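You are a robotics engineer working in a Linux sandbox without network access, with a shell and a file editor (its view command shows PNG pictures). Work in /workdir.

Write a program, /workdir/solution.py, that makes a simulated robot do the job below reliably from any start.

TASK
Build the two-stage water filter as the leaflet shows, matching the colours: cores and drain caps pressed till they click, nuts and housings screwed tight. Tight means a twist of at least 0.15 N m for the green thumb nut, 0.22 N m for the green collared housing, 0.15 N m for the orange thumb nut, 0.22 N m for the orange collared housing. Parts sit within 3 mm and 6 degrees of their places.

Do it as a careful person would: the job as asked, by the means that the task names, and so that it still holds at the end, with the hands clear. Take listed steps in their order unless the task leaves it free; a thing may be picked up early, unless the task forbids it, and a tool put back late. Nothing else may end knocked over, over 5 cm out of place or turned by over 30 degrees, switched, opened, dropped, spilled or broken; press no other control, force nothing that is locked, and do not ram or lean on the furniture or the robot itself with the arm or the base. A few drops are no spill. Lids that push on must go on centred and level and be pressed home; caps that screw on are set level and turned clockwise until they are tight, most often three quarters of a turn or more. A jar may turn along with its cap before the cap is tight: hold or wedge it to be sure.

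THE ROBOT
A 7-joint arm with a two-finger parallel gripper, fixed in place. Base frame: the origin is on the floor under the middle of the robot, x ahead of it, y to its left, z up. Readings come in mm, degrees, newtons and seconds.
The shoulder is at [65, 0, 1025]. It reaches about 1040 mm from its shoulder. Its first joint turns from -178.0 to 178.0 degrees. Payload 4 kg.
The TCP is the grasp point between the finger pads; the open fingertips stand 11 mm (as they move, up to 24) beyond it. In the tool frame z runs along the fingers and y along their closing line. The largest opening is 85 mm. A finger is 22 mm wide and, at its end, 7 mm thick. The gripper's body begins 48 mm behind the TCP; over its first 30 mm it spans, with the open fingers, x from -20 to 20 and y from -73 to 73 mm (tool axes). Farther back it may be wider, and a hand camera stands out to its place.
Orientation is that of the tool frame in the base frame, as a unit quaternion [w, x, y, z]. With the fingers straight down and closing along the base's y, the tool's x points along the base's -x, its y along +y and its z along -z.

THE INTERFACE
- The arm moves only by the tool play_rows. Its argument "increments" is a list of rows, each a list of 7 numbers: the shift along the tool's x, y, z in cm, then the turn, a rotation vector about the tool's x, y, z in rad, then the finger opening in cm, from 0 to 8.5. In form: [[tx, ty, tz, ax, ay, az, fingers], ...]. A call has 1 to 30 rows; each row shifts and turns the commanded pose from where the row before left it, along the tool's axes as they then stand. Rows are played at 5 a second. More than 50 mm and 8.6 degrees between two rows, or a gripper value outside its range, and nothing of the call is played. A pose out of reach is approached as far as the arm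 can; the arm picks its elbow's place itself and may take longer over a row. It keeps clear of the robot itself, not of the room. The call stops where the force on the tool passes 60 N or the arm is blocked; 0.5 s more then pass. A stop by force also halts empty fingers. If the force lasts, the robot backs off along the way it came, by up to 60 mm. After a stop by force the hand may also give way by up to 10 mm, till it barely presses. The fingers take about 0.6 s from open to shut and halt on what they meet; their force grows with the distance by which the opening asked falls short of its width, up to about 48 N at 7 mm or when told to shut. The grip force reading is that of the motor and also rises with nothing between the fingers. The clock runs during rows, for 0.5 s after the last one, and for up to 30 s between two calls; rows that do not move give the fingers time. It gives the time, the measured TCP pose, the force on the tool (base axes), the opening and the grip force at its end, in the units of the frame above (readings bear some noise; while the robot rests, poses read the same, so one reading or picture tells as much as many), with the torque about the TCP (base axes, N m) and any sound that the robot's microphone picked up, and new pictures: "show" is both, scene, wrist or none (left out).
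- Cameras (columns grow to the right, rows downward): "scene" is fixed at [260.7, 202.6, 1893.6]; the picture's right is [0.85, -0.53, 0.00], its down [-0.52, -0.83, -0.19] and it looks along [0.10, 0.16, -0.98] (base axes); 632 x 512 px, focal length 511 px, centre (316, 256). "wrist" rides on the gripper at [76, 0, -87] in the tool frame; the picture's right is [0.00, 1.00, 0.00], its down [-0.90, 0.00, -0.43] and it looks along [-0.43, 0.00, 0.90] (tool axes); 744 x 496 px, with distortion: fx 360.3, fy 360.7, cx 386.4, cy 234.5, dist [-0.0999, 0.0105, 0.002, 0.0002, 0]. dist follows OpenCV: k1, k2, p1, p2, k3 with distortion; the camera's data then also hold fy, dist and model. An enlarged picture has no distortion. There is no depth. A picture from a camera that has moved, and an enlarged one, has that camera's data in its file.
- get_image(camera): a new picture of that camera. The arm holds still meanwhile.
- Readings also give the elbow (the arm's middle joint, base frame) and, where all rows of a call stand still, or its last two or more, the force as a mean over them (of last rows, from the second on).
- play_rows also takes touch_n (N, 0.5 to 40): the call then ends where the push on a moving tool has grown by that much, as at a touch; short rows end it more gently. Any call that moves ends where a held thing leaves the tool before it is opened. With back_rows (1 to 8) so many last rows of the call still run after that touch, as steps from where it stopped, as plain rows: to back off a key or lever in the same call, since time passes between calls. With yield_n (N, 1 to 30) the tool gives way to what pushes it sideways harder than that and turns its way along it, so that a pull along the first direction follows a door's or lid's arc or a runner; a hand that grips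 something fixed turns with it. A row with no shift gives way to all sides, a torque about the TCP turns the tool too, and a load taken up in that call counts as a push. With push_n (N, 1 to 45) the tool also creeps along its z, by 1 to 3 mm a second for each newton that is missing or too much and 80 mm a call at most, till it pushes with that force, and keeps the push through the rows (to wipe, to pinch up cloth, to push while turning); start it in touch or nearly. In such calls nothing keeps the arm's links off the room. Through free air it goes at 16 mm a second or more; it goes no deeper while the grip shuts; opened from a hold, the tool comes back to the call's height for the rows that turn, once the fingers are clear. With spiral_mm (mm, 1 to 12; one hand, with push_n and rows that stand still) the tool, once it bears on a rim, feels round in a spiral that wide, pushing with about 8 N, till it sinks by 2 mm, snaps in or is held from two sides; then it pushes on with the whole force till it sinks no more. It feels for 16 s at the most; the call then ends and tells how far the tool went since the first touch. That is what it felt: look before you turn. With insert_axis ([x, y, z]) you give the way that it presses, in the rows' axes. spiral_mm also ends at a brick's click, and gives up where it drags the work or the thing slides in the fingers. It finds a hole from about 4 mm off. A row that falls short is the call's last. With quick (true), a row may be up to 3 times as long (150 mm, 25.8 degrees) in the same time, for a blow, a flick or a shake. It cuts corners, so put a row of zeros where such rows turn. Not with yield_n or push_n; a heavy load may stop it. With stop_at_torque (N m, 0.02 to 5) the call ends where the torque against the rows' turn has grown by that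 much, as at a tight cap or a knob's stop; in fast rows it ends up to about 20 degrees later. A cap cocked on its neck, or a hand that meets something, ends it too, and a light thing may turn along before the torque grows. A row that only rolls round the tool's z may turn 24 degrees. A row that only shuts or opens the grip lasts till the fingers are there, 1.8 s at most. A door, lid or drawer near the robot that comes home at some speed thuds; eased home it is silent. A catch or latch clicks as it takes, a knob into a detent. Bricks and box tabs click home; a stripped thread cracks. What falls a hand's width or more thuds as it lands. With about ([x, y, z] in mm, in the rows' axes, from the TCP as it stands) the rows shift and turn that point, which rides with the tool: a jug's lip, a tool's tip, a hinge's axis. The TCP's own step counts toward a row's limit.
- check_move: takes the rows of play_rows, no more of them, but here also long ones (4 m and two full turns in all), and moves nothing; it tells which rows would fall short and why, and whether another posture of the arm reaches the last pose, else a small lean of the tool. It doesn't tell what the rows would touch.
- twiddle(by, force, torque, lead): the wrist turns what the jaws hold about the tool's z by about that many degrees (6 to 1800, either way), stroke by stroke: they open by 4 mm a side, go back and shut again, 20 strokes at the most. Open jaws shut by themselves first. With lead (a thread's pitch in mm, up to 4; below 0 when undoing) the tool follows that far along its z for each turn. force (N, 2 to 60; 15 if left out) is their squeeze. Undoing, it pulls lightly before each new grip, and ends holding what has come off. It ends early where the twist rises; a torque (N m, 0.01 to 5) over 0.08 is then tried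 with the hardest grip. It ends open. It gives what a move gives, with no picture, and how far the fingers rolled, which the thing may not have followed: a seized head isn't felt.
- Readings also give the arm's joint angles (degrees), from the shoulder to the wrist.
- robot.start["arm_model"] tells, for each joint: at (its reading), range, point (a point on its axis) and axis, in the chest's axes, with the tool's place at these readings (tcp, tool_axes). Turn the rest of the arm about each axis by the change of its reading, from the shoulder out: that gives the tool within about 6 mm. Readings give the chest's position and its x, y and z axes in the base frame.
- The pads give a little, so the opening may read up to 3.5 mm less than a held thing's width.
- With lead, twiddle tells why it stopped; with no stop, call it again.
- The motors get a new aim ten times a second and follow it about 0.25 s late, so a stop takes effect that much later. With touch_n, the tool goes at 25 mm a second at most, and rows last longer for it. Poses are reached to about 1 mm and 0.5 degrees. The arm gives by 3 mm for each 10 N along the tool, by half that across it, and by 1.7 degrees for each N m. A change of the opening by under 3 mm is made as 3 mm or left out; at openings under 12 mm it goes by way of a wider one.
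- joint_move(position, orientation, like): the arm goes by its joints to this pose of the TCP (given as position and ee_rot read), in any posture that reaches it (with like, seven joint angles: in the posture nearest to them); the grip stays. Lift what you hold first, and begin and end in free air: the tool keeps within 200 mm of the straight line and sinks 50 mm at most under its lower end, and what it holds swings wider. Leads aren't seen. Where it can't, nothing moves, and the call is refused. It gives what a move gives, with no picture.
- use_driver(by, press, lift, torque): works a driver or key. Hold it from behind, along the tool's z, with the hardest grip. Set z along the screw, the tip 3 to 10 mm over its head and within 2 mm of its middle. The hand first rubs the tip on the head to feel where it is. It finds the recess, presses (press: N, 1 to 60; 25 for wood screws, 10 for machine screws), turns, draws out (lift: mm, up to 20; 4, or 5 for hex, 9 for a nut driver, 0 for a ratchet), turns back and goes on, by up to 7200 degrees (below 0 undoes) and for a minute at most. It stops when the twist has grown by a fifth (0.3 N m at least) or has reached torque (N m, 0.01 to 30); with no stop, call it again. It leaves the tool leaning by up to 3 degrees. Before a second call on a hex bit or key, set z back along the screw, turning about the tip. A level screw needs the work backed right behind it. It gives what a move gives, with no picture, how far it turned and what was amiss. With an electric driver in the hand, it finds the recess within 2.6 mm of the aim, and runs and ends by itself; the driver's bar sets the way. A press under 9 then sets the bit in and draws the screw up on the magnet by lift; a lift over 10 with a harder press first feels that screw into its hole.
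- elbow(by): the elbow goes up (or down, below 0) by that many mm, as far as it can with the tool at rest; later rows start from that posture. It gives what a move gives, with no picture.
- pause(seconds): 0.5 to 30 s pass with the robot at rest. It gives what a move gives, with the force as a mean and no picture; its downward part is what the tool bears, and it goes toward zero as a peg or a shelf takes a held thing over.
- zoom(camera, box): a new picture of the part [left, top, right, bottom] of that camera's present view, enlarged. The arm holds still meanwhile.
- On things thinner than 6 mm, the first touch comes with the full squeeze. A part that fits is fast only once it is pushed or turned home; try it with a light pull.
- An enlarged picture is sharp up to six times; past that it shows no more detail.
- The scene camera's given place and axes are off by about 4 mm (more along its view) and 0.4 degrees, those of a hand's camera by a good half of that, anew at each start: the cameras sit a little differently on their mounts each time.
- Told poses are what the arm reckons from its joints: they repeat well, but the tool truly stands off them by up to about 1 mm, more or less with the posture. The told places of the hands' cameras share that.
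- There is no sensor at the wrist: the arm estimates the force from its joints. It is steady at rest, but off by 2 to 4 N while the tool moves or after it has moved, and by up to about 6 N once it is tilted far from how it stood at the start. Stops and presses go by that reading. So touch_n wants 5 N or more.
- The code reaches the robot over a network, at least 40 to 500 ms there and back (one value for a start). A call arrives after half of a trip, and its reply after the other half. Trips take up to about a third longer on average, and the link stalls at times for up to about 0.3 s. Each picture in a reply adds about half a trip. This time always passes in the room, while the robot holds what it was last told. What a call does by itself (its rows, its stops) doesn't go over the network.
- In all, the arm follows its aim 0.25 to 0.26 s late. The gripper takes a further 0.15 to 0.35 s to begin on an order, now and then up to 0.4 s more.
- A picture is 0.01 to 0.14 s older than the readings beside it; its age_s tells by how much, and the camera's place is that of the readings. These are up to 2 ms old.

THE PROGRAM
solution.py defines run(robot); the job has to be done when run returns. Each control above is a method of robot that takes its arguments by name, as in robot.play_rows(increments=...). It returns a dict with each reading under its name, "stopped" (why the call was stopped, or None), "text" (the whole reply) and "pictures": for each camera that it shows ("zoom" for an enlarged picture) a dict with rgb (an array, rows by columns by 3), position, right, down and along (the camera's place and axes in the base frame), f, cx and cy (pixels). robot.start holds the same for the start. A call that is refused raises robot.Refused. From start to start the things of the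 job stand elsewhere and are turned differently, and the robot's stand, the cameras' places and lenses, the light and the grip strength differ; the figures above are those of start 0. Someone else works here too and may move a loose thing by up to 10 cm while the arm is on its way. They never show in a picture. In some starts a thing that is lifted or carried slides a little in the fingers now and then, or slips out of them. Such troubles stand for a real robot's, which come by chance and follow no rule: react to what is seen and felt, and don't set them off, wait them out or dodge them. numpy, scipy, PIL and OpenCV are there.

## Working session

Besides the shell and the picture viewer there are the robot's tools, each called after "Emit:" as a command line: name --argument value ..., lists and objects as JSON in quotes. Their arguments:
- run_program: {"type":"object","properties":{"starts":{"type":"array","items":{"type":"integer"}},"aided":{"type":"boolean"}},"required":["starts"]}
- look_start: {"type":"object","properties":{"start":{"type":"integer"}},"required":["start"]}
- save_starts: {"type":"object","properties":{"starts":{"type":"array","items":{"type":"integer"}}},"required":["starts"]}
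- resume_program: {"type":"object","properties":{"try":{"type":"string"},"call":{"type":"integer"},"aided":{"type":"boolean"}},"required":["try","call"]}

Start 0 reads:
t: 0.0
position: [101.1, 448.3, 1028.7]
ee_rot: [0.001, 0.0, 1.0, 0.001]
wrist_force: [0.0, 0.0, 0.0]
moment: [0.0, 0.0, 0.0]
finger_gap: 85.1
gripper_force: 0.0
joint angles: [84.9, 20.3, 0.4, 84.7, 0.0, 74.9, 95.4]
elbow: [77.9, 145.0, 1420.1]
chest position: [-0.1, 0.1, 1024.9]
chest axes: [[1.0, 0.0, 0.0], [0.0, 1.0, 0.0], [0.0, 0.0, 1.0]]
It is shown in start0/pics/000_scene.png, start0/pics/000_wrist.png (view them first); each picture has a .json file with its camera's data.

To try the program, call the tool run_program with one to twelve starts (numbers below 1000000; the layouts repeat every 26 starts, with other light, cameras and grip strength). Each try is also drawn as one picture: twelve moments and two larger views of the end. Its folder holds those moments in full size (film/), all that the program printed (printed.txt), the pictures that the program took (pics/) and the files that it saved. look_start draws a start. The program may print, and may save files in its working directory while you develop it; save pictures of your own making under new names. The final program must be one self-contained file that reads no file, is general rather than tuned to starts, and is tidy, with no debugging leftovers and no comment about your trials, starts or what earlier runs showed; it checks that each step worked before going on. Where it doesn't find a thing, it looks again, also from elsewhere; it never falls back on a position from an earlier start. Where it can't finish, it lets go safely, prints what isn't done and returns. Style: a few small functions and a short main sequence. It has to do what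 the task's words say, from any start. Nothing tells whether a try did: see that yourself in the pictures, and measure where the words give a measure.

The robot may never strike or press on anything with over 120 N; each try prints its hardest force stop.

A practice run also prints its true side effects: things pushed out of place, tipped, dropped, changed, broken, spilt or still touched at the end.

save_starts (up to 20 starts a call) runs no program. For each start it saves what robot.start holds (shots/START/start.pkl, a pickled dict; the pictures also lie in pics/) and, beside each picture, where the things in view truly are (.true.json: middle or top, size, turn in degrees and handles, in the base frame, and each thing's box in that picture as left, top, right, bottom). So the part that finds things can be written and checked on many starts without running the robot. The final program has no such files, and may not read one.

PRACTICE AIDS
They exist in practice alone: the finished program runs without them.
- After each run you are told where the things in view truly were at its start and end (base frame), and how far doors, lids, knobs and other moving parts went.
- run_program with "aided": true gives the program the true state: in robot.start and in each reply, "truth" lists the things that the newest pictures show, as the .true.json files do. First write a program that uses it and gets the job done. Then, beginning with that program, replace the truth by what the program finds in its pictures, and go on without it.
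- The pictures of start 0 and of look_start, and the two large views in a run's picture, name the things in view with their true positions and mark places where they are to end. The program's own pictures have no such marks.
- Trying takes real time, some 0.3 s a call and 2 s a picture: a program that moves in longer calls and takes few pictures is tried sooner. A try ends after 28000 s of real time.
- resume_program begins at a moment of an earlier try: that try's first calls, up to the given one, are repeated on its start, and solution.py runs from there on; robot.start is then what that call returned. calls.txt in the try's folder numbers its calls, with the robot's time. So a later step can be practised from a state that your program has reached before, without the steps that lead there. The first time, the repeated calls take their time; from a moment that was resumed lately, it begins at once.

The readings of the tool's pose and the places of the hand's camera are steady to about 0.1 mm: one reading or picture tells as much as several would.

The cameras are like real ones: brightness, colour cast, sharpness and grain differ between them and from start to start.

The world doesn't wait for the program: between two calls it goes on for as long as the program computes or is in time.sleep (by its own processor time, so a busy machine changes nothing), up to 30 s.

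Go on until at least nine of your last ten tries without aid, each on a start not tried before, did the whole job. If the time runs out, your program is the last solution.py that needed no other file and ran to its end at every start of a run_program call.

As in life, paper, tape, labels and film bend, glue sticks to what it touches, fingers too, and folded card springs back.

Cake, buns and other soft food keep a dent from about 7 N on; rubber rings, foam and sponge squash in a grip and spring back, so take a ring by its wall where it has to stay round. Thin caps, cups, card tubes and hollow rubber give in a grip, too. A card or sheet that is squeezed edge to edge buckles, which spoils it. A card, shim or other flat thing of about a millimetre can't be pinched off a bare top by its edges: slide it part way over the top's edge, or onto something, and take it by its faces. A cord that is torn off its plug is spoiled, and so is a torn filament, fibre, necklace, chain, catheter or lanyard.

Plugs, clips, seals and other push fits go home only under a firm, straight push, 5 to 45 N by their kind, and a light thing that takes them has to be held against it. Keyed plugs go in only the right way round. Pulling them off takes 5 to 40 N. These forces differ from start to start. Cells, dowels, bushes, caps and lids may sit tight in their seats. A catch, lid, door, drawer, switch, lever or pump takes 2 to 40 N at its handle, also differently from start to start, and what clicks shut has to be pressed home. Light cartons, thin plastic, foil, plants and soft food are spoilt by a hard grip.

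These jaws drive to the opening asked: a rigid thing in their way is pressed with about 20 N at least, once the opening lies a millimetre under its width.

```bash
cd /workdir; ls -laR . | head -50; cat start0/pics/*.json; nproc; free -g; python3 -c "import cv2, scipy, numpy; print(cv2.__version__, scipy.__version__, numpy.__version__)"; pip list 2>/dev/null
```

```text
.:
total 16
drwxr-xr-x  4 agent agent 4096 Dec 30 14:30 .
drwxr-xr-x 22 root  root  4096 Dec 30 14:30 ..
drwxr-xr-x  2 agent agent 4096 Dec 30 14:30 pics
drwxr-xr-x  3 agent agent 4096 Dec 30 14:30 start0

./pics:
total 8
drwxr-xr-x 2 agent agent 4096 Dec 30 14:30 .
drwxr-xr-x 4 agent agent 4096 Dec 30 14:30 ..

./start0:
total 12
drwxr-xr-x 3 agent agent 4096 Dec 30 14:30 .
drwxr-xr-x 4 agent agent 4096 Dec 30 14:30 ..
drwxr-xr-x 2 agent agent 4096 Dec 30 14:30 pics

./start0/pics:
total 912
drwxr-xr-x 2 agent agent   4096 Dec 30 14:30 .
drwxr-xr-x 3 agent agent   4096 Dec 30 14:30 ..
-rw-r--r-- 1 agent agent    196 Jan  1  1970 000_scene.json
-rw-r--r-- 1 agent agent 425359 Jan  1  1970 000_scene.png
-rw-r--r-- 1 agent agent    268 Jan  1  1970 000_wrist.json
-rw-r--r-- 1 agent agent 488910 Jan  1  1970 000_wrist.png
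{"position": [260.7, 202.6, 1893.6], "right": [0.8481, -0.5299, 0.0], "down": [-0.5201, -0.8324, -0.1913], "along": [0.1014, 0.1623, -0.9815], "f": 511.1, "cx": 316.0, "cy": 256.0, "age_s": 0.029}{"position": [26.5, 448.4, 1116.2], "right": [-0.0009, 1.0, 0.0025], "down": [0.902, -0.0004, 0.4317], "along": [0.4317, 0.0027, -0.902], "f": 360.3, "cx": 386.4, "cy": 234.5, "fy": 360.7, "dist": [-0.0999, 0.0105, 0.002, 0.0002, 0], "model": "radial", "age_s": 0.025}2
               total        used        free      shared  buff/cache   available
Mem:               3           0           3           0           0           3
Swap:              0           0           0
4.12.0 1.16.1 2.3.5
```

View /workdir/start0/pics/000_scene.png

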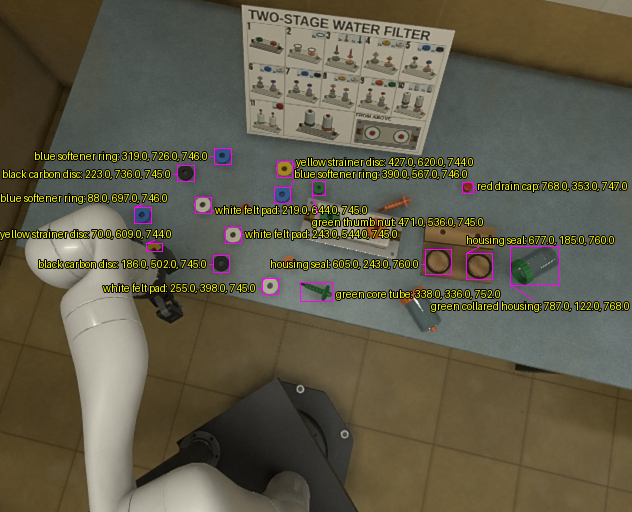

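View /workdir/start0/pics/000_wrist.png

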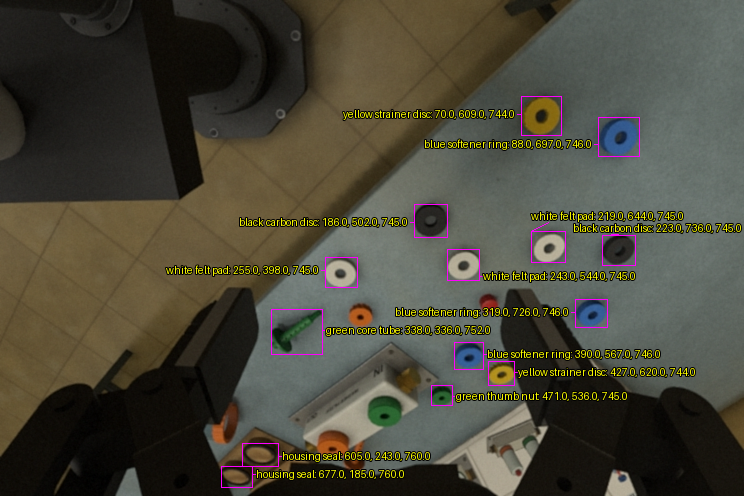

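Emit:
save_starts --starts '[0,1,2,3,4,5,6,7,8,9,10,11,12]'

```text
shots/0: start.pkl, pics/000_scene.true.json, pics/000_wrist.true.json
shots/1: start.pkl, pics/000_scene.true.json, pics/000_wrist.true.json
shots/2: start.pkl, pics/000_scene.true.json, pics/000_wrist.true.json
shots/3: start.pkl, pics/000_scene.true.json, pics/000_wrist.true.json
shots/4: start.pkl, pics/000_scene.true.json, pics/000_wrist.true.json
shots/5: start.pkl, pics/000_scene.true.json, pics/000_wrist.true.json
shots/6: start.pkl, pics/000_scene.true.json, pics/000_wrist.true.json
shots/7: start.pkl, pics/000_scene.true.json, pics/000_wrist.true.json
shots/8: start.pkl, pics/000_scene.true.json, pics/000_wrist.true.json
shots/9: start.pkl, pics/000_scene.true.json, pics/000_wrist.true.json
shots/10: start.pkl, pics/000_scene.true.json, pics/000_wrist.true.json
shots/11: start.pkl, pics/000_scene.true.json, pics/000_wrist.true.json
shots/12: start.pkl, pics/000_scene.true.json, pics/000_wrist.true.json
```

```bash
cd /workdir; ls -R shots | head -30; ls pics | head; cat shots/0/pics/*scene*.true.json
```

```text
shots:
0
1
10
11
12
2
3
4
5
6
7
8
9

shots/0:
pics
start.pkl

shots/0/pics:
000_scene.json
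000_scene.png
000_scene.true.json
000_wrist.json
000_wrist.png
000_wrist.true.json

shots/1:
pics
start.pkl
{"time_s": 0.0, "things": [{"name": "housing seal", "centre": [605.0, 243.0, 760.0], "size": [58.0, 57.0, 4.0], "yaw": -39.0, "tilt": 0, "foot_top_z": [758.0, 762.0], "box": [425, 249, 451, 274]}, {"name": "white felt pad", "centre": [243.0, 544.0, 745.0], "size": [37.0, 35.0, 10.0], "yaw": 120.0, "tilt": 0, "foot_top_z": [740.0, 750.0], "box": [225, 227, 241, 243]}, {"name": "black carbon disc", "centre": [223.0, 736.0, 745.0], "size": [37.0, 35.0, 10.0], "yaw": -144.0, "tilt": 0, "foot_top_z": [740.0, 750.0], "box": [177, 165, 194, 181]}, {"name": "white felt pad", "centre": [219.0, 644.0, 745.0], "size": [37.0, 35.0, 10.0], "yaw": 17.0, "tilt": 0, "foot_top_z": [740.0, 750.0], "box": [195, 197, 211, 213]}, {"name": "black carbon disc", "centre": [186.0, 502.0, 745.0], "size": [37.0, 35.0, 10.0], "yaw": 137.0, "tilt": 0, "foot_top_z": [740.0, 750.0], "box": [213, 255, 229, 272]}, {"name": "white felt pad", "centre": [255.0, 398.0, 745.0], "size": [37.0, 35.0, 10.0], "yaw": -39.0, "tilt": 0, "foot_top_z": [740.0, 750.0], "box": [262, 278, 278, 294]}, {"name": "housing seal", "centre": [677.0, 185.0, 760.0], "size": [58.0, 57.0, 4.0], "yaw": -39.0, "tilt": 0, "foot_top_z": [758.0, 762.0], "box": [466, 253, 492, 279]}, {"name": "yellow strainer disc", "centre": [70.0, 609.0, 744.0], "size": [37.0, 35.0, 8.0], "yaw": -139.0, "tilt": 0, "foot_top_z": [740.0, 748.0], "box": [146, 243, 162, 251]}, {"name": "blue softener ring", "centre": [88.0, 697.0, 746.0], "size": [37.0, 35.0, 11.0], "yaw": 117.0, "tilt": 0, "foot_top_z": [740.0, 751.0], "box": [134, 207, 151, 223]}, {"name": "blue softener ring", "centre": [319.0, 726.0, 746.0], "size": [37.0, 35.0, 11.0], "yaw": -118.0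, "tilt": 0, "foot_top_z": [740.0, 751.0], "box": [214, 148, 231, 164]}, {"name": "blue softener ring", "centre": [390.0, 567.0, 746.0], "size": [37.0, 35.0, 11.0], "yaw": -130.0, "tilt": 0, "foot_top_z": [740.0, 751.0], "box": [274, 187, 290, 203]}, {"name": "yellow strainer disc", "centre": [427.0, 620.0, 744.0], "size": [37.0, 35.0, 8.0], "yaw": -119.0, "tilt": 0, "foot_top_z": [740.0, 748.0], "box": [277, 161, 292, 177]}, {"name": "green core tube", "centre": [338.0, 336.0, 752.0], "size": [37.0, 37.0, 78.0], "yaw": 160.0, "tilt": 103, "foot_top_z": [723.0, 782.0], "box": [300, 282, 332, 301]}, {"name": "green thumb nut", "centre": [471.0, 536.0, 745.0], "size": [30.0, 29.0, 11.0], "yaw": -48.0, "tilt": 0, "foot_top_z": [740.0, 751.0], "box": [312, 181, 325, 195]}, {"name": "green collared housing", "centre": [787.0, 122.0, 768.0], "size": [58.0, 58.0, 98.0], "yaw": -3.0, "tilt": 92, "foot_top_z": [737.0, 798.0], "box": [510, 246, 559, 285]}, {"name": "red drain cap", "centre": [768.0, 353.0, 747.0], "size": [22.0, 22.0, 14.0], "yaw": -109.0, "tilt": 0, "foot_top_z": [740.0, 754.0], "box": [462, 182, 473, 193]}]}
```

```bash
cd /workdir; python3 -c "
import pickle, json, numpy as np
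s=pickle.load(open('shots/0/start.pkl','rb'))
for k,v in s.items():
    if k=='pictures':
        for c,p in v.items(): print(c,{a:(b if a!='rgb' else b.shape) for a,b in p.items()})
    else: print(k,v)
for i in range(13):
    s=pickle.load(open(f'shots/{i}/start.pkl','rb'))
    print(i,s['position'],s['ee_rot'],s['pictures']['scene']['position'],s['pictures']['scene']['f'],s['pictures']['scene']['rgb'].shape,s['pictures']['wrist']['f'],s['pictures']['wrist']['rgb'].shape, s.get('chest position'))
from PIL import Image
ims=[Image.open(f'shots/{i}/pics/000_scene.png').resize((632,512)) for i in range(12)]
for j in range(2):
    M=Image.new('RGB',(632*3,512*2))
    for k in range(6): M.paste(ims[j*6+k],((k%3)*632,(k//3)*512))
    M.save(f'/tmp/m{j}.png')
"

```

```text
stopped None
text t: 0.0
position: [101.1, 448.3, 1028.7]
ee_rot: [0.001, 0.0, 1.0, 0.001]
wrist_force: [0.0, 0.0, 0.0]
moment: [0.0, 0.0, 0.0]
finger_gap: 85.1
gripper_force: 0.0
joint angles: [84.9, 20.3, 0.4, 84.7, 0.0, 74.9, 95.4]
elbow: [77.9, 145.0, 1420.1]
chest position: [-0.1, 0.1, 1024.9]
chest axes: [[1.0, 0.0, 0.0], [0.0, 1.0, 0.0], [0.0, 0.0, 1.0]]
t 0.0
position [101.1, 448.3, 1028.7]
ee_rot [0.001, 0.0, 1.0, 0.001]
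wrist_force [0.0, 0.0, 0.0]
moment [0.0, 0.0, 0.0]
finger_gap 85.1
gripper_force 0.0
joint angles [84.9, 20.3, 0.4, 84.7, 0.0, 74.9, 95.4]
elbow [77.9, 145.0, 1420.1]
chest position [-0.1, 0.1, 1024.9]
chest axes [[1.0, 0.0, 0.0], [0.0, 1.0, 0.0], [0.0, 0.0, 1.0]]
scene {'position': array([ 260.7,  202.6, 1893.6]), 'right': array([ 0.8481, -0.5299,  0.    ]), 'down': array([-0.5201, -0.8324, -0.1913]), 'along': array([ 0.1014,  0.1623, -0.9815]), 'f': 511.1, 'cx': 316.0, 'cy': 256.0, 'age_s': 0.029, 'rgb': (512, 632, 3)}
wrist {'position': array([  26.5,  448.4, 1116.2]), 'right': array([-9.0e-04,  1.0e+00,  2.5e-03]), 'down': array([ 9.020e-01, -4.000e-04,  4.317e-01]), 'along': array([ 0.4317,  0.0027, -0.902 ]), 'f': 360.3, 'cx': 386.4, 'cy': 234.5, 'fy': 360.7, 'dist': array([-0.0999,  0.0105,  0.002 ,  0.0002,  0.    ]), 'model': 'radial', 'age_s': 0.025, 'rgb': (496, 744, 3)}
arm_model {'at': [84.91, 20.26, 0.35, 84.71, -0.01, 74.88, 95.44], 'range': [[-175.0, 175.0], [-126.0, 126.0], [-175.0, 175.0], [2.0, 145.0], [-175.0, 175.0], [-117.0, 117.0], [-175.0, 175.0]], 'point': [[60.0, 0.0, -128.4], [65.4, -0.5, 0.0], [78.2, 71.5, 197.4], [78.3, 144.7, 394.7], [91.1, 345.7, 340.9], [100.6, 447.6, 313.5], [100.8, 448.0, 146.1]], 'axis': [[0.0, 0.0, 1.0], [-0.9961, 0.0888, 0.0], [-0.0307, -0.3448, -0.9382], [-0.9955, 0.0945, -0.0021], [-0.0919, -0.9617, 0.2583], [-0.9955, 0.0946, -0.002], [-0.0022, -0.0024, 1.0]], 'slides': [False, False, False, False, False, False, False], 'tcp': [101.2, 448.4, 4.0], 'tool_axes': [[-1.0, -0.0002, -0.0022], [-0.0002, 1.0, 0.0024], [0.0022, 0.0024, -1.0]]}
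0 [101.1, 448.3, 1028.7] [0.001, 0.0, 1.0, 0.001] [ 260.7  202.6 1893.6] 511.1 (512, 632, 3) 360.3 (496, 744, 3) [-0.1, 0.1, 1024.9]
1 [475.9, 90.6, 1072.0] [0.0, 0.002, 1.0, 0.0] [  76.   143.2 1900. ] 656.5 (512, 632, 3) 360.3 (496, 744, 3) [-0.1, -0.0, 1024.8]
2 [478.8, 256.5, 1002.4] [0.0, -0.001, 1.0, 0.0] [ 173.8 -103.5 2177. ] 670.5 (512, 632, 3) 360.3 (496, 744, 3) [0.2, -0.1, 1024.8]
3 [451.8, 86.3, 1058.7] [0.0, 0.0, 1.0, 0.0] [ 121.8  238.3 1854.8] 553.6 (512, 632, 3) 360.3 (496, 744, 3) [-0.1, -0.0, 1024.9]
4 [231.6, 397.2, 1050.6] [0.0, 0.0, 1.0, 0.0] [-120.9  298.4 2157.5] 703.4 (512, 632, 3) 360.3 (496, 744, 3) [-0.2, 0.2, 1024.9]
5 [415.8, 195.4, 1096.2] [-0.001, 0.001, 1.0, 0.001] [ 228.   458.4 1806.3] 467.4 (512, 632, 3) 360.3 (496, 744, 3) [-0.1, -0.0, 1024.8]
6 [400.1, 319.3, 1008.5] [-0.001, 0.0, 1.0, -0.001] [ 224.8  210.  1902.2] 532.2 (512, 632, 3) 360.3 (496, 744, 3) [-0.1, 0.0, 1024.7]
7 [451.5, 78.4, 1078.6] [0.001, 0.0, 1.0, 0.0] [  13.2  156.7 1847.5] 621.0 (512, 632, 3) 360.3 (496, 744, 3) [-0.2, -0.0, 1024.9]
8 [182.7, 439.8, 1065.7] [0.0, 0.0, 1.0, 0.0] [ 106.9  563.6 1811.2] 511.5 (512, 632, 3) 360.3 (496, 744, 3) [-0.1, 0.3, 1024.7]
9 [443.2, 159.8, 1014.8] [0.0, 0.0, 1.0, 0.0] [ 156.9  289.  1861.6] 551.5 (512, 632, 3) 360.3 (496, 744, 3) [0.1, -0.2, 1024.8]
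10 [457.2, 98.4, 1062.6] [0.0, -0.001, 1.0, 0.0] [ 196.5  386.2 1783.9] 501.8 (512, 632, 3) 360.3 (496, 744, 3) [0.1, -0.0, 1024.9]
11 [432.8, 64.8, 1067.4] [0.0, 0.0, 1.0, 0.0] [ -51.2  514.8 1825.1] 554.2 (512, 632, 3) 360.3 (496, 744, 3) [-0.0, 0.2, 1024.7]
12 [501.1, 55.3, 1022.8] [0.0, 0.0, 1.0, 0.001] [  73.8  308.3 1867.1] 460.6 (512, 632, 3) 360.3 (496, 744, 3) [0.1, -0.1, 1024.8]
```

View /tmp/m0.png

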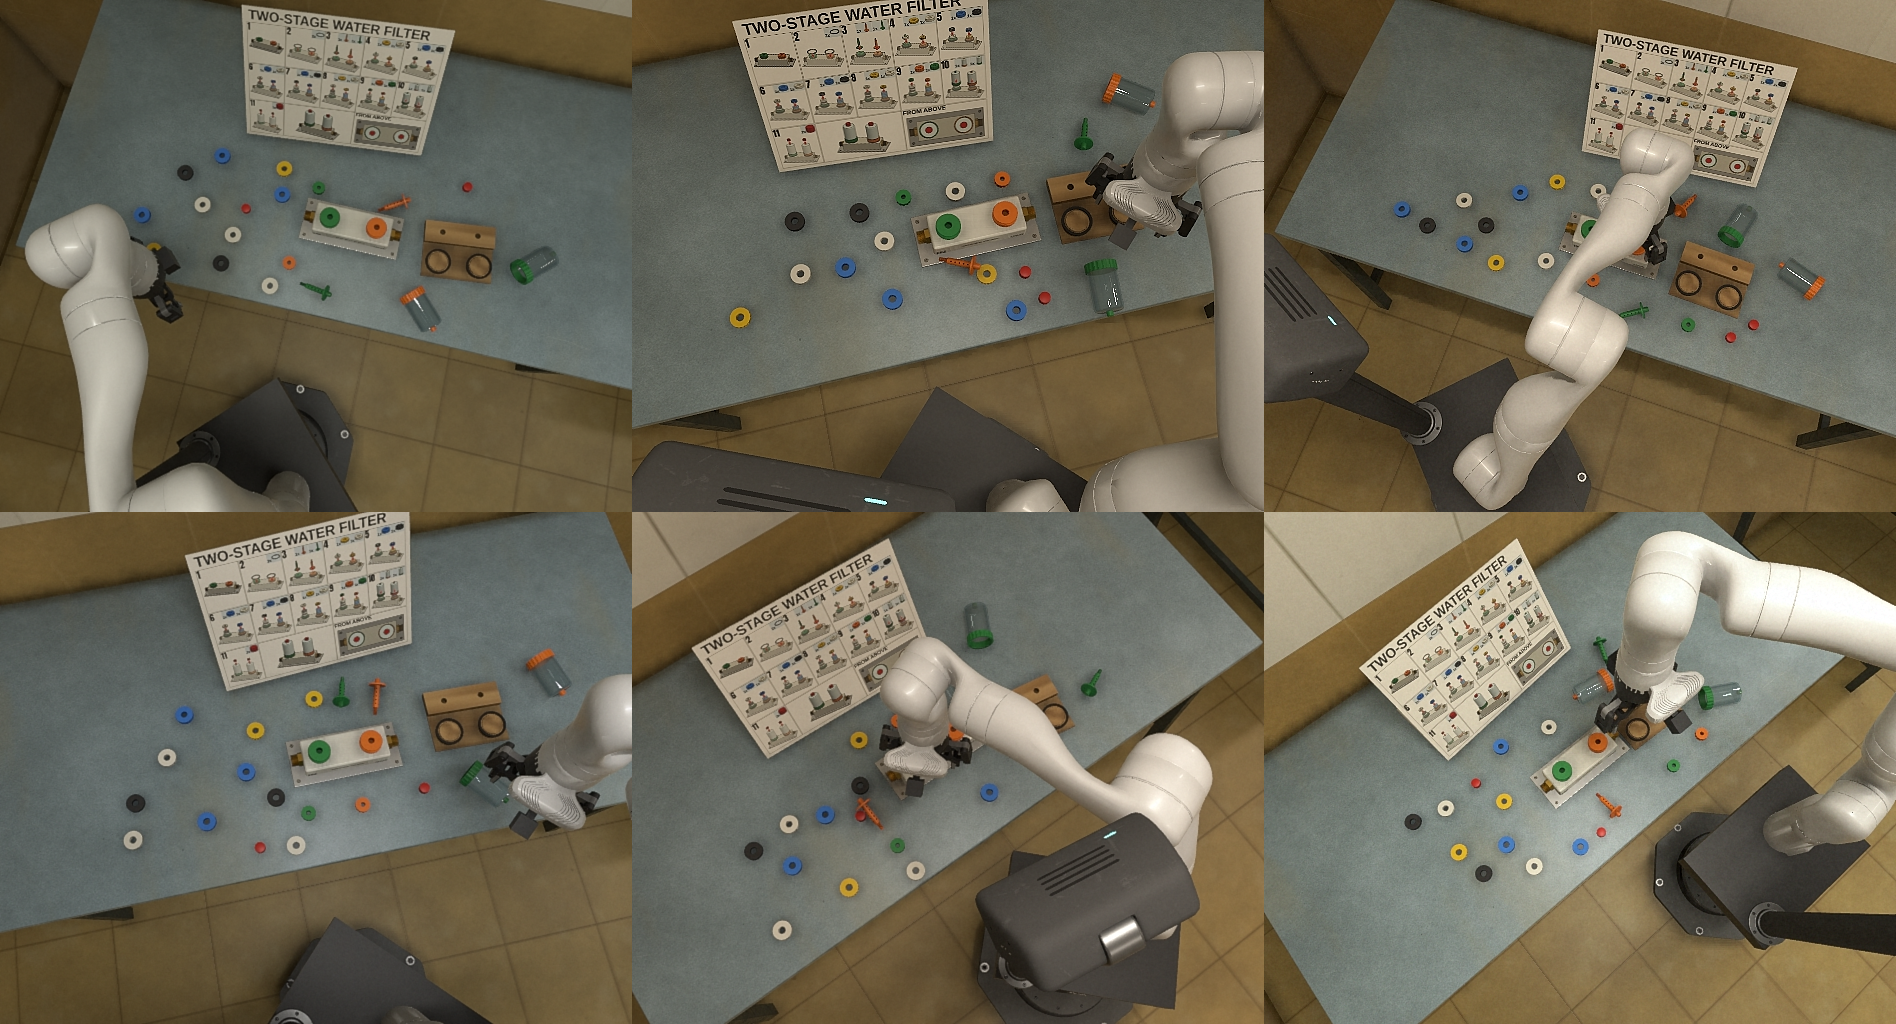

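View /tmp/m1.png

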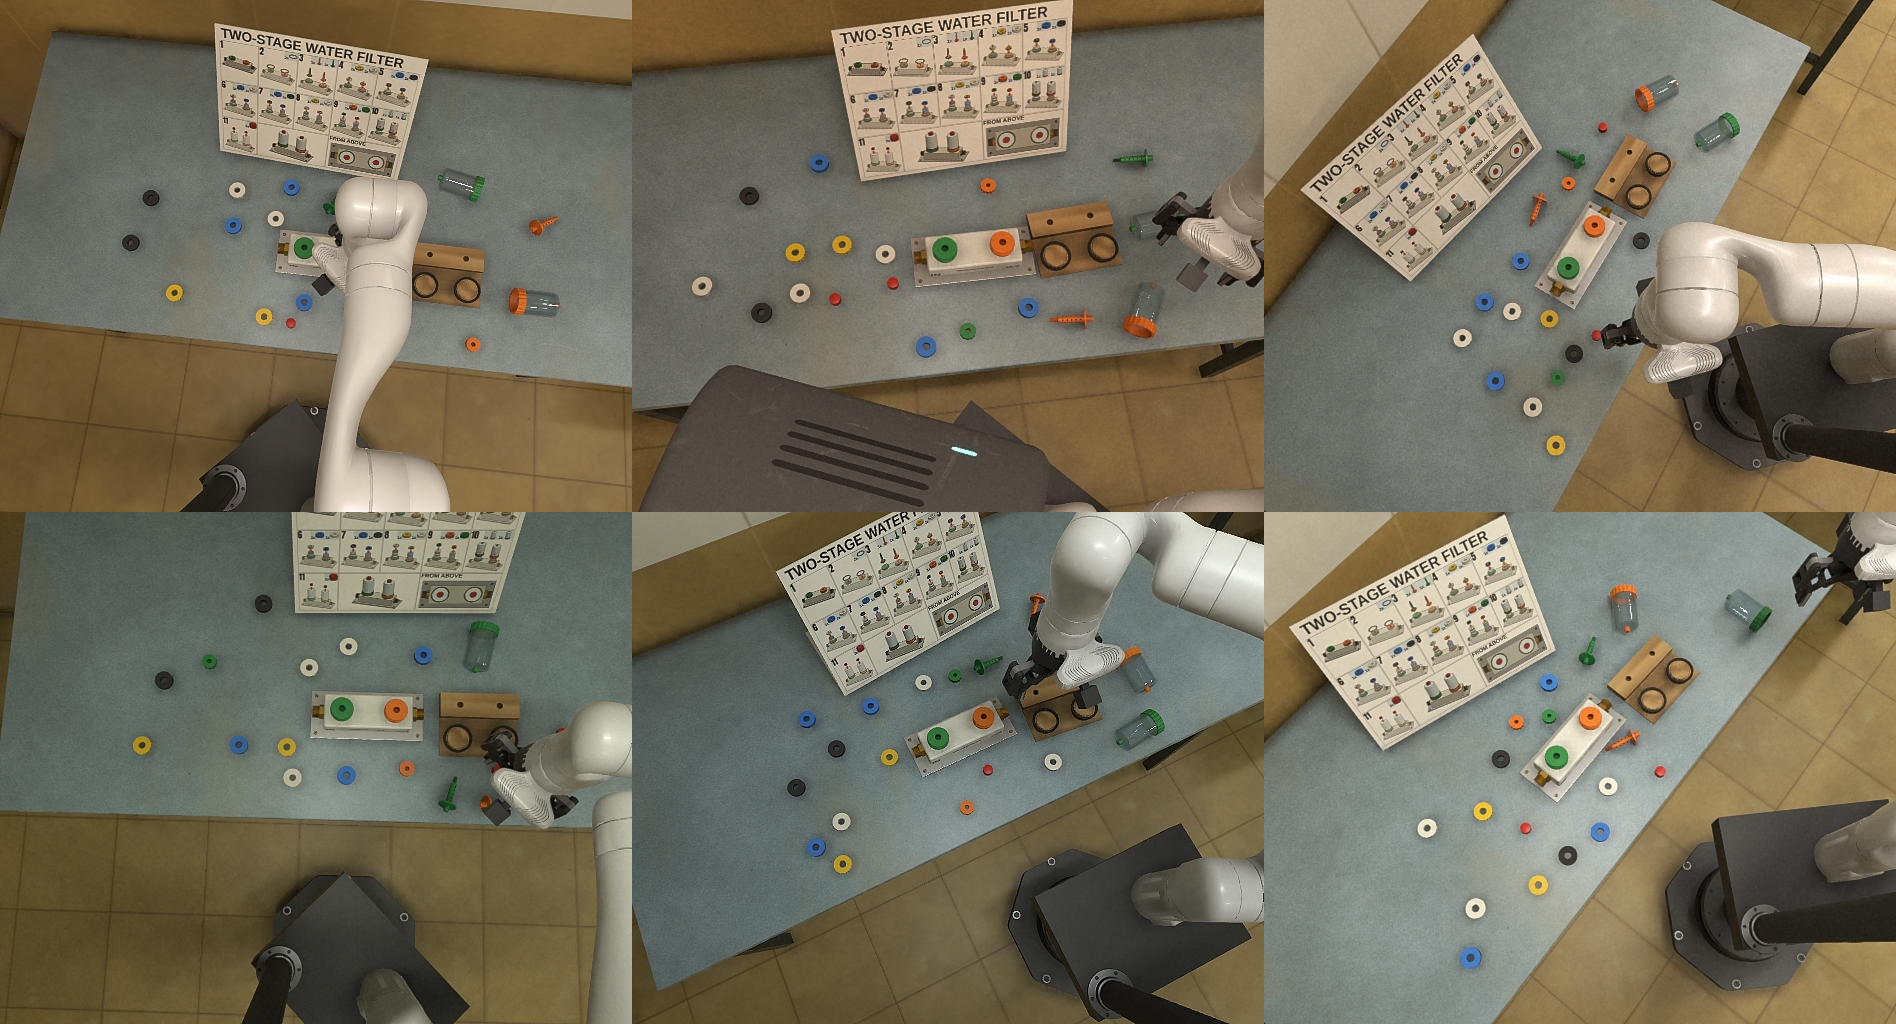

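```bash
cd /workdir; cat > solution.py <<'E'
def run(robot):
    for box in ([240,0,460,165],[240,15,345,100],[320,15,425,100],[360,20,460,120],[240,55,345,140],[320,60,425,160],[295,180,415,270],[410,200,510,290],[495,230,570,300],[290,265,345,310],[390,280,450,340]):
        r=robot.zoom(camera='scene',box=box)
        p=r['pictures']['zoom']
        print(p['rgb'].shape,{k:v for k,v in p.items() if k!='rgb'})
    print(r['text'])
    print(robot.start.get('truth'))
E
```

```text
(no output)
```

Emit:
run_program --starts '[0]' --aided true

```text
start 0: the program ran to its end; ended at 2 s after 11 calls; force stops 0; side effects: none; picture: runs/002_start0/film.png
truly, at the start (base frame, mm): housing seal middle [605.0, 243.0, 760.0], turned -39.0 degrees; white felt pad middle [243.0, 544.0, 745.0], turned 120.0 degrees; black carbon disc middle [223.0, 736.0, 745.0], turned -144.0 degrees; white felt pad middle [219.0, 644.0, 745.0], turned 17.0 degrees; black carbon disc middle [186.0, 502.0, 745.0], turned 137.0 degrees; white felt pad middle [255.0, 398.0, 745.0], turned -39.0 degrees; housing seal middle [677.0, 185.0, 760.0], turned -39.0 degrees; yellow strainer disc middle [70.0, 609.0, 744.0], turned -139.0 degrees; blue softener ring middle [88.0, 697.0, 746.0], turned 117.0 degrees; blue softener ring middle [319.0, 726.0, 746.0], turned -118.0 degrees; blue softener ring middle [390.0, 567.0, 746.0], turned -130.0 degrees; yellow strainer disc middle [427.0, 620.0, 744.0], turned -119.0 degrees; green core tube middle [338.0, 336.0, 752.0], turned 160.0 degrees; green thumb nut middle [471.0, 536.0, 745.0], turned -48.0 degrees; green collared housing middle [787.0, 122.0, 768.0], turned -3.0 degrees; red drain cap middle [768.0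, 353.0, 747.0], turned -109.0 degrees
truly, at the end (base frame, mm): housing seal middle [605.0, 243.0, 760.0], turned -39.0 degrees; white felt pad middle [243.0, 544.0, 745.0], turned 120.0 degrees; black carbon disc middle [223.0, 736.0, 745.0], turned -144.0 degrees; white felt pad middle [219.0, 644.0, 745.0], turned 17.0 degrees; black carbon disc middle [186.0, 502.0, 745.0], turned 137.0 degrees; white felt pad middle [255.0, 398.0, 745.0], turned -39.0 degrees; housing seal middle [677.0, 185.0, 760.0], turned -39.0 degrees; yellow strainer disc middle [70.0, 609.0, 744.0], turned -139.0 degrees; blue softener ring middle [88.0, 697.0, 746.0], turned 117.0 degrees; blue softener ring middle [319.0, 726.0, 746.0], turned -118.0 degrees; blue softener ring middle [390.0, 567.0, 746.0], turned -130.0 degrees; yellow strainer disc middle [427.0, 620.0, 744.0], turned -119.0 degrees; green core tube middle [338.0, 336.0, 752.0], turned 160.0 degrees; green thumb nut middle [471.0, 536.0, 745.0], turned -48.0 degrees; green collared housing middle [787.0, 122.0, 768.0], turned -3.0 degrees; red drain cap middle [768.0, 353.0, 747.0], turned -109.0 degrees
-0.1913]), 'along': array([ 0.1014,  0.1623, -0.9815]), 'f': 4361.7, 'cx': -571.5, 'cy': -204.8, 'age_s': 0.038}
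8.53 times; it has an f, cx and cy of its own
[{'name': 'housing seal', 'centre': [605.0, 243.0, 760.0], 'size': [58.0, 57.0, 4.0], 'yaw': -39.0, 'tilt': 0, 'foot_top_z': [758.0, 762.0]}, {'name': 'white felt pad', 'centre': [243.0, 544.0, 745.0], 'size': [37.0, 35.0, 10.0], 'yaw': 120.0, 'tilt': 0, 'foot_top_z': [740.0, 750.0]}, {'name': 'black carbon disc', 'centre': [223.0, 736.0, 745.0], 'size': [37.0, 35.0, 10.0], 'yaw': -144.0, 'tilt': 0, 'foot_top_z': [740.0, 750.0]}, {'name': 'white felt pad', 'centre': [219.0, 644.0, 745.0], 'size': [37.0, 35.0, 10.0], 'yaw': 17.0, 'tilt': 0, 'foot_top_z': [740.0, 750.0]}, {'name': 'black carbon disc', 'centre': [186.0, 502.0, 745.0], 'size': [37.0, 35.0, 10.0], 'yaw': 137.0, 'tilt': 0, 'foot_top_z': [740.0, 750.0]}, {'name': 'white felt pad', 'centre': [255.0, 398.0, 745.0], 'size': [37.0, 35.0, 10.0], 'yaw': -39.0, 'tilt': 0, 'foot_top_z': [740.0, 750.0]}, {'name': 'housing seal', 'centre': [677.0, 185.0, 760.0], 'size': [58.0, 57.0, 4.0], 'yaw': -39.0, 'tilt': 0, 'foot_top_z': [758.0, 762.0]}, {'name': 'yellow strainer disc', 'centre': [70.0, 609.0, 744.0], 'size': [37.0, 35.0, 8.0], 'yaw': -139.0, 'tilt': 0, 'foot_top_z': [740.0, 748.0]}, {'name': 'blue softener ring', 'centre': [88.0, 697.0, 746.0], 'size': [37.0, 35.0, 11.0], 'yaw': 117.0, 'tilt': 0, 'foot_top_z': [740.0, 751.0]}, {'name': 'blue softener ring', 'centre': [319.0, 726.0, 746.0], 'size': [37.0, 35.0, 11.0], 'yaw': -118.0, 'tilt': 0, 'foot_top_z': [740.0, 751.0]}, {'name': 'blue softener ring', 'centre': [390.0, 567.0, 746.0], 'size': [37.0, 35.0, 11.0], 'yaw': -130.0, 'tilt': 0, 'foot_top_z': [740.0, 751.0]}, {'name': 'yellow strainer disc', 'centre': [427.0, 620.0, 744.0], 'size': [37.0, 35.0, 8.0], 'yaw': -119.0, 'tilt': 0, 'foot_top_z': [740.0, 748.0]}, {'name':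 'green core tube', 'centre': [338.0, 336.0, 752.0], 'size': [37.0, 37.0, 78.0], 'yaw': 160.0, 'tilt': 103, 'foot_top_z': [723.0, 782.0]}, {'name': 'green thumb nut', 'centre': [471.0, 536.0, 745.0], 'size': [30.0, 29.0, 11.0], 'yaw': -48.0, 'tilt': 0, 'foot_top_z': [740.0, 751.0]}, {'name': 'green collared housing', 'centre': [787.0, 122.0, 768.0], 'size': [58.0, 58.0, 98.0], 'yaw': -3.0, 'tilt': 92, 'foot_top_z': [737.0, 798.0]}, {'name': 'red drain cap', 'centre': [768.0, 353.0, 747.0], 'size': [22.0, 22.0, 14.0], 'yaw': -109.0, 'tilt': 0, 'foot_top_z': [740.0, 754.0]}]
```

```bash
cd /workdir; ls -R runs/002_start0; cat runs/002_start0/printed.txt | cut -c1-400; cat runs/002_start0/calls.txt
```

```text
runs/002_start0:
calls.txt
film
film.png
pics
printed.txt
solution.py

runs/002_start0/film:
00_0s.png
01_0s.png
02_0s.png
03_0s.png
04_0s.png
05_0s.png
06_2s.png
07_2s.png
08_2s.png
09_2s.png
10_2s.png
11_2s.png

runs/002_start0/pics:
000_scene.json
000_scene.png
000_wrist.json
000_wrist.png
001_zoom.json
001_zoom.png
002_zoom.json
002_zoom.png
003_zoom.json
003_zoom.png
004_zoom.json
004_zoom.png
005_zoom.json
005_zoom.png
006_zoom.json
006_zoom.png
007_zoom.json
007_zoom.png
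008_zoom.json
008_zoom.png
009_zoom.json
009_zoom.png
010_zoom.json
010_zoom.png
011_zoom.json
011_zoom.png
(512, 632, 3) {'position': array([ 260.7,  202.6, 1893.6]), 'right': array([ 0.8481, -0.5299,  0.    ]), 'down': array([-0.5201, -0.8324, -0.1913]), 'along': array([ 0.1014,  0.1623, -0.9815]), 'f': 1468.4, 'cx': 218.3, 'cy': 735.4, 'age_s': 0.029}
(512, 632, 3) {'position': array([ 260.7,  202.6, 1893.6]), 'right': array([ 0.8481, -0.5299,  0.    ]), 'down': array([-0.5201, -0.8324, -0.1913]), 'along': array([ 0.1014,  0.1623, -0.9815]), 'f': 3076.6, 'cx': 457.4, 'cy': 1450.8, 'age_s': 0.052}
(512, 632, 3) {'position': array([ 260.7,  202.6, 1893.6]), 'right': array([ 0.8481, -0.5299,  0.    ]), 'down': array([-0.5201, -0.8324, -0.1913]), 'along': array([ 0.1014,  0.1623, -0.9815]), 'f': 3076.6, 'cx': -24.1, 'cy': 1450.8, 'age_s': 0.051}
(512, 632, 3) {'position': array([ 260.7,  202.6, 1893.6]), 'right': array([ 0.8481, -0.5299,  0.    ]), 'down': array([-0.5201, -0.8324, -0.1913]), 'along': array([ 0.1014,  0.1623, -0.9815]), 'f': 2617.0, 'cx': -165.3, 'cy': 1208.3, 'age_s': 0.051}
(512, 632, 3) {'position': array([ 260.7,  202.6, 1893.6]), 'right': array([ 0.8481, -0.5299,  0.    ]), 'down': array([-0.5201, -0.8324, -0.1913]), 'along': array([ 0.1014,  0.1623, -0.9815]), 'f': 3076.6, 'cx': 457.4, 'cy': 1210.0, 'age_s': 0.051}
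(512, 632, 3) {'position': array([ 260.7,  202.6, 1893.6]), 'right': array([ 0.8481, -0.5299,  0.    ]), 'down': array([-0.5201, -0.8324, -0.1913]), 'along': array([ 0.1014,  0.1623, -0.9815]), 'f': 2617.0, 'cx': 26.7, 'cy': 1003.5, 'age_s': 0.05}
(512, 632, 3) {'position': array([ 260.7,  202.6, 1893.6]), 'right': array([ 0.8481, -0.5299,  0.    ]), 'down': array([-0.5201, -0.8324, -0.1913]), 'along': array([ 0.1014,  0.1623, -0.9815]), 'f': 2692.0, 'cx': 110.6, 'cy': 419.3, 'age_s': 0.043}
(512, 632, 3) {'position': array([ 260.7,  202.6, 1893.6]), 'right': array([ 0.8481, -0.5299,  0.    ]), 'down': array([-0.5201, -0.8324, -0.1913]), 'along': array([ 0.1014,  0.1623, -0.9815]), 'f': 2907.8, 'cx': -503.2, 'cy': 318.6, 'age_s': 0.043}
(512, 632, 3) {'position': array([ 260.7,  202.6, 1893.6]), 'right': array([ 0.8481, -0.5299,  0.    ]), 'down': array([-0.5201, -0.8324, -0.1913]), 'along': array([ 0.1014,  0.1623, -0.9815]), 'f': 3738.6, 'cx': -1267.5, 'cy': 190.2, 'age_s': 0.029}
(512, 632, 3) {'position': array([ 260.7,  202.6, 1893.6]), 'right': array([ 0.8481, -0.5299,  0.    ]), 'down': array([-0.5201, -0.8324, -0.1913]), 'along': array([ 0.1014,  0.1623, -0.9815]), 'f': 5815.6, 'cx': 298.9, 'cy': -102.4, 'age_s': 0.039}
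(512, 632, 3) {'position': array([ 260.7,  202.6, 1893.6]), 'right': array([ 0.8481, -0.5299,  0.    ]), 'down': array([-0.5201, -0.8324, -0.1913]), 'along': array([ 0.1014,  0.1623, -0.9815]), 'f': 4361.7, 'cx': -571.5, 'cy': -204.8, 'age_s': 0.038}
8.53 times; it has an f, cx and cy of its own
[{'name': 'housing seal', 'centre': [605.0, 243.0, 760.0], 'size': [58.0, 57.0, 4.0], 'yaw': -39.0, 'tilt': 0, 'foot_top_z': [758.0, 762.0]}, {'name': 'white felt pad', 'centre': [243.0, 544.0, 745.0], 'size': [37.0, 35.0, 10.0], 'yaw': 120.0, 'tilt': 0, 'foot_top_z': [740.0, 750.0]}, {'name': 'black carbon disc', 'centre': [223.0, 736.0, 745.0], 'size': [37.0, 35.0, 10.0], 'yaw': -144.0, 'tilt': 
1 0.1 s zoom
2 0.3 s zoom
3 0.5 s zoom
4 0.7 s zoom
5 0.9 s zoom
6 1.1 s zoom
7 1.4 s zoom
8 1.6 s zoom
9 1.8 s zoom
10 2.0 s zoom
11 2.2 s zoom
```

```bash
cd /workdir; cat > tools.py <<'E'
import sys
from PIL import Image
def montage(files,out,cols=3,scale=1.0):
    ims=[Image.open(f).convert('RGB') for f in files]
    w=int(max(i.width for i in ims)*scale);h=int(max(i.height for i in ims)*scale)
    rows=(len(ims)+cols-1)//cols
    M=Image.new('RGB',(w*cols,h*rows))
    for k,i in enumerate(ims): M.paste(i.resize((int(i.width*scale),int(i.height*scale)),Image.LANCZOS),((k%cols)*w,(k//cols)*h))
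    M.save(out)
if __name__=='__main__':
    montage(sys.argv[4:],sys.argv[1],int(sys.argv[2]),float(sys.argv[3]))
E
P=runs/002_start0/pics; python3 tools.py /tmp/a.png 3 1 $P/00[1-6]_zoom.png;  python3 tools.py /tmp/b.png 3 1 $P/00[7-9]_zoom.png $P/01?_zoom.png
```

```text
(no output)
```

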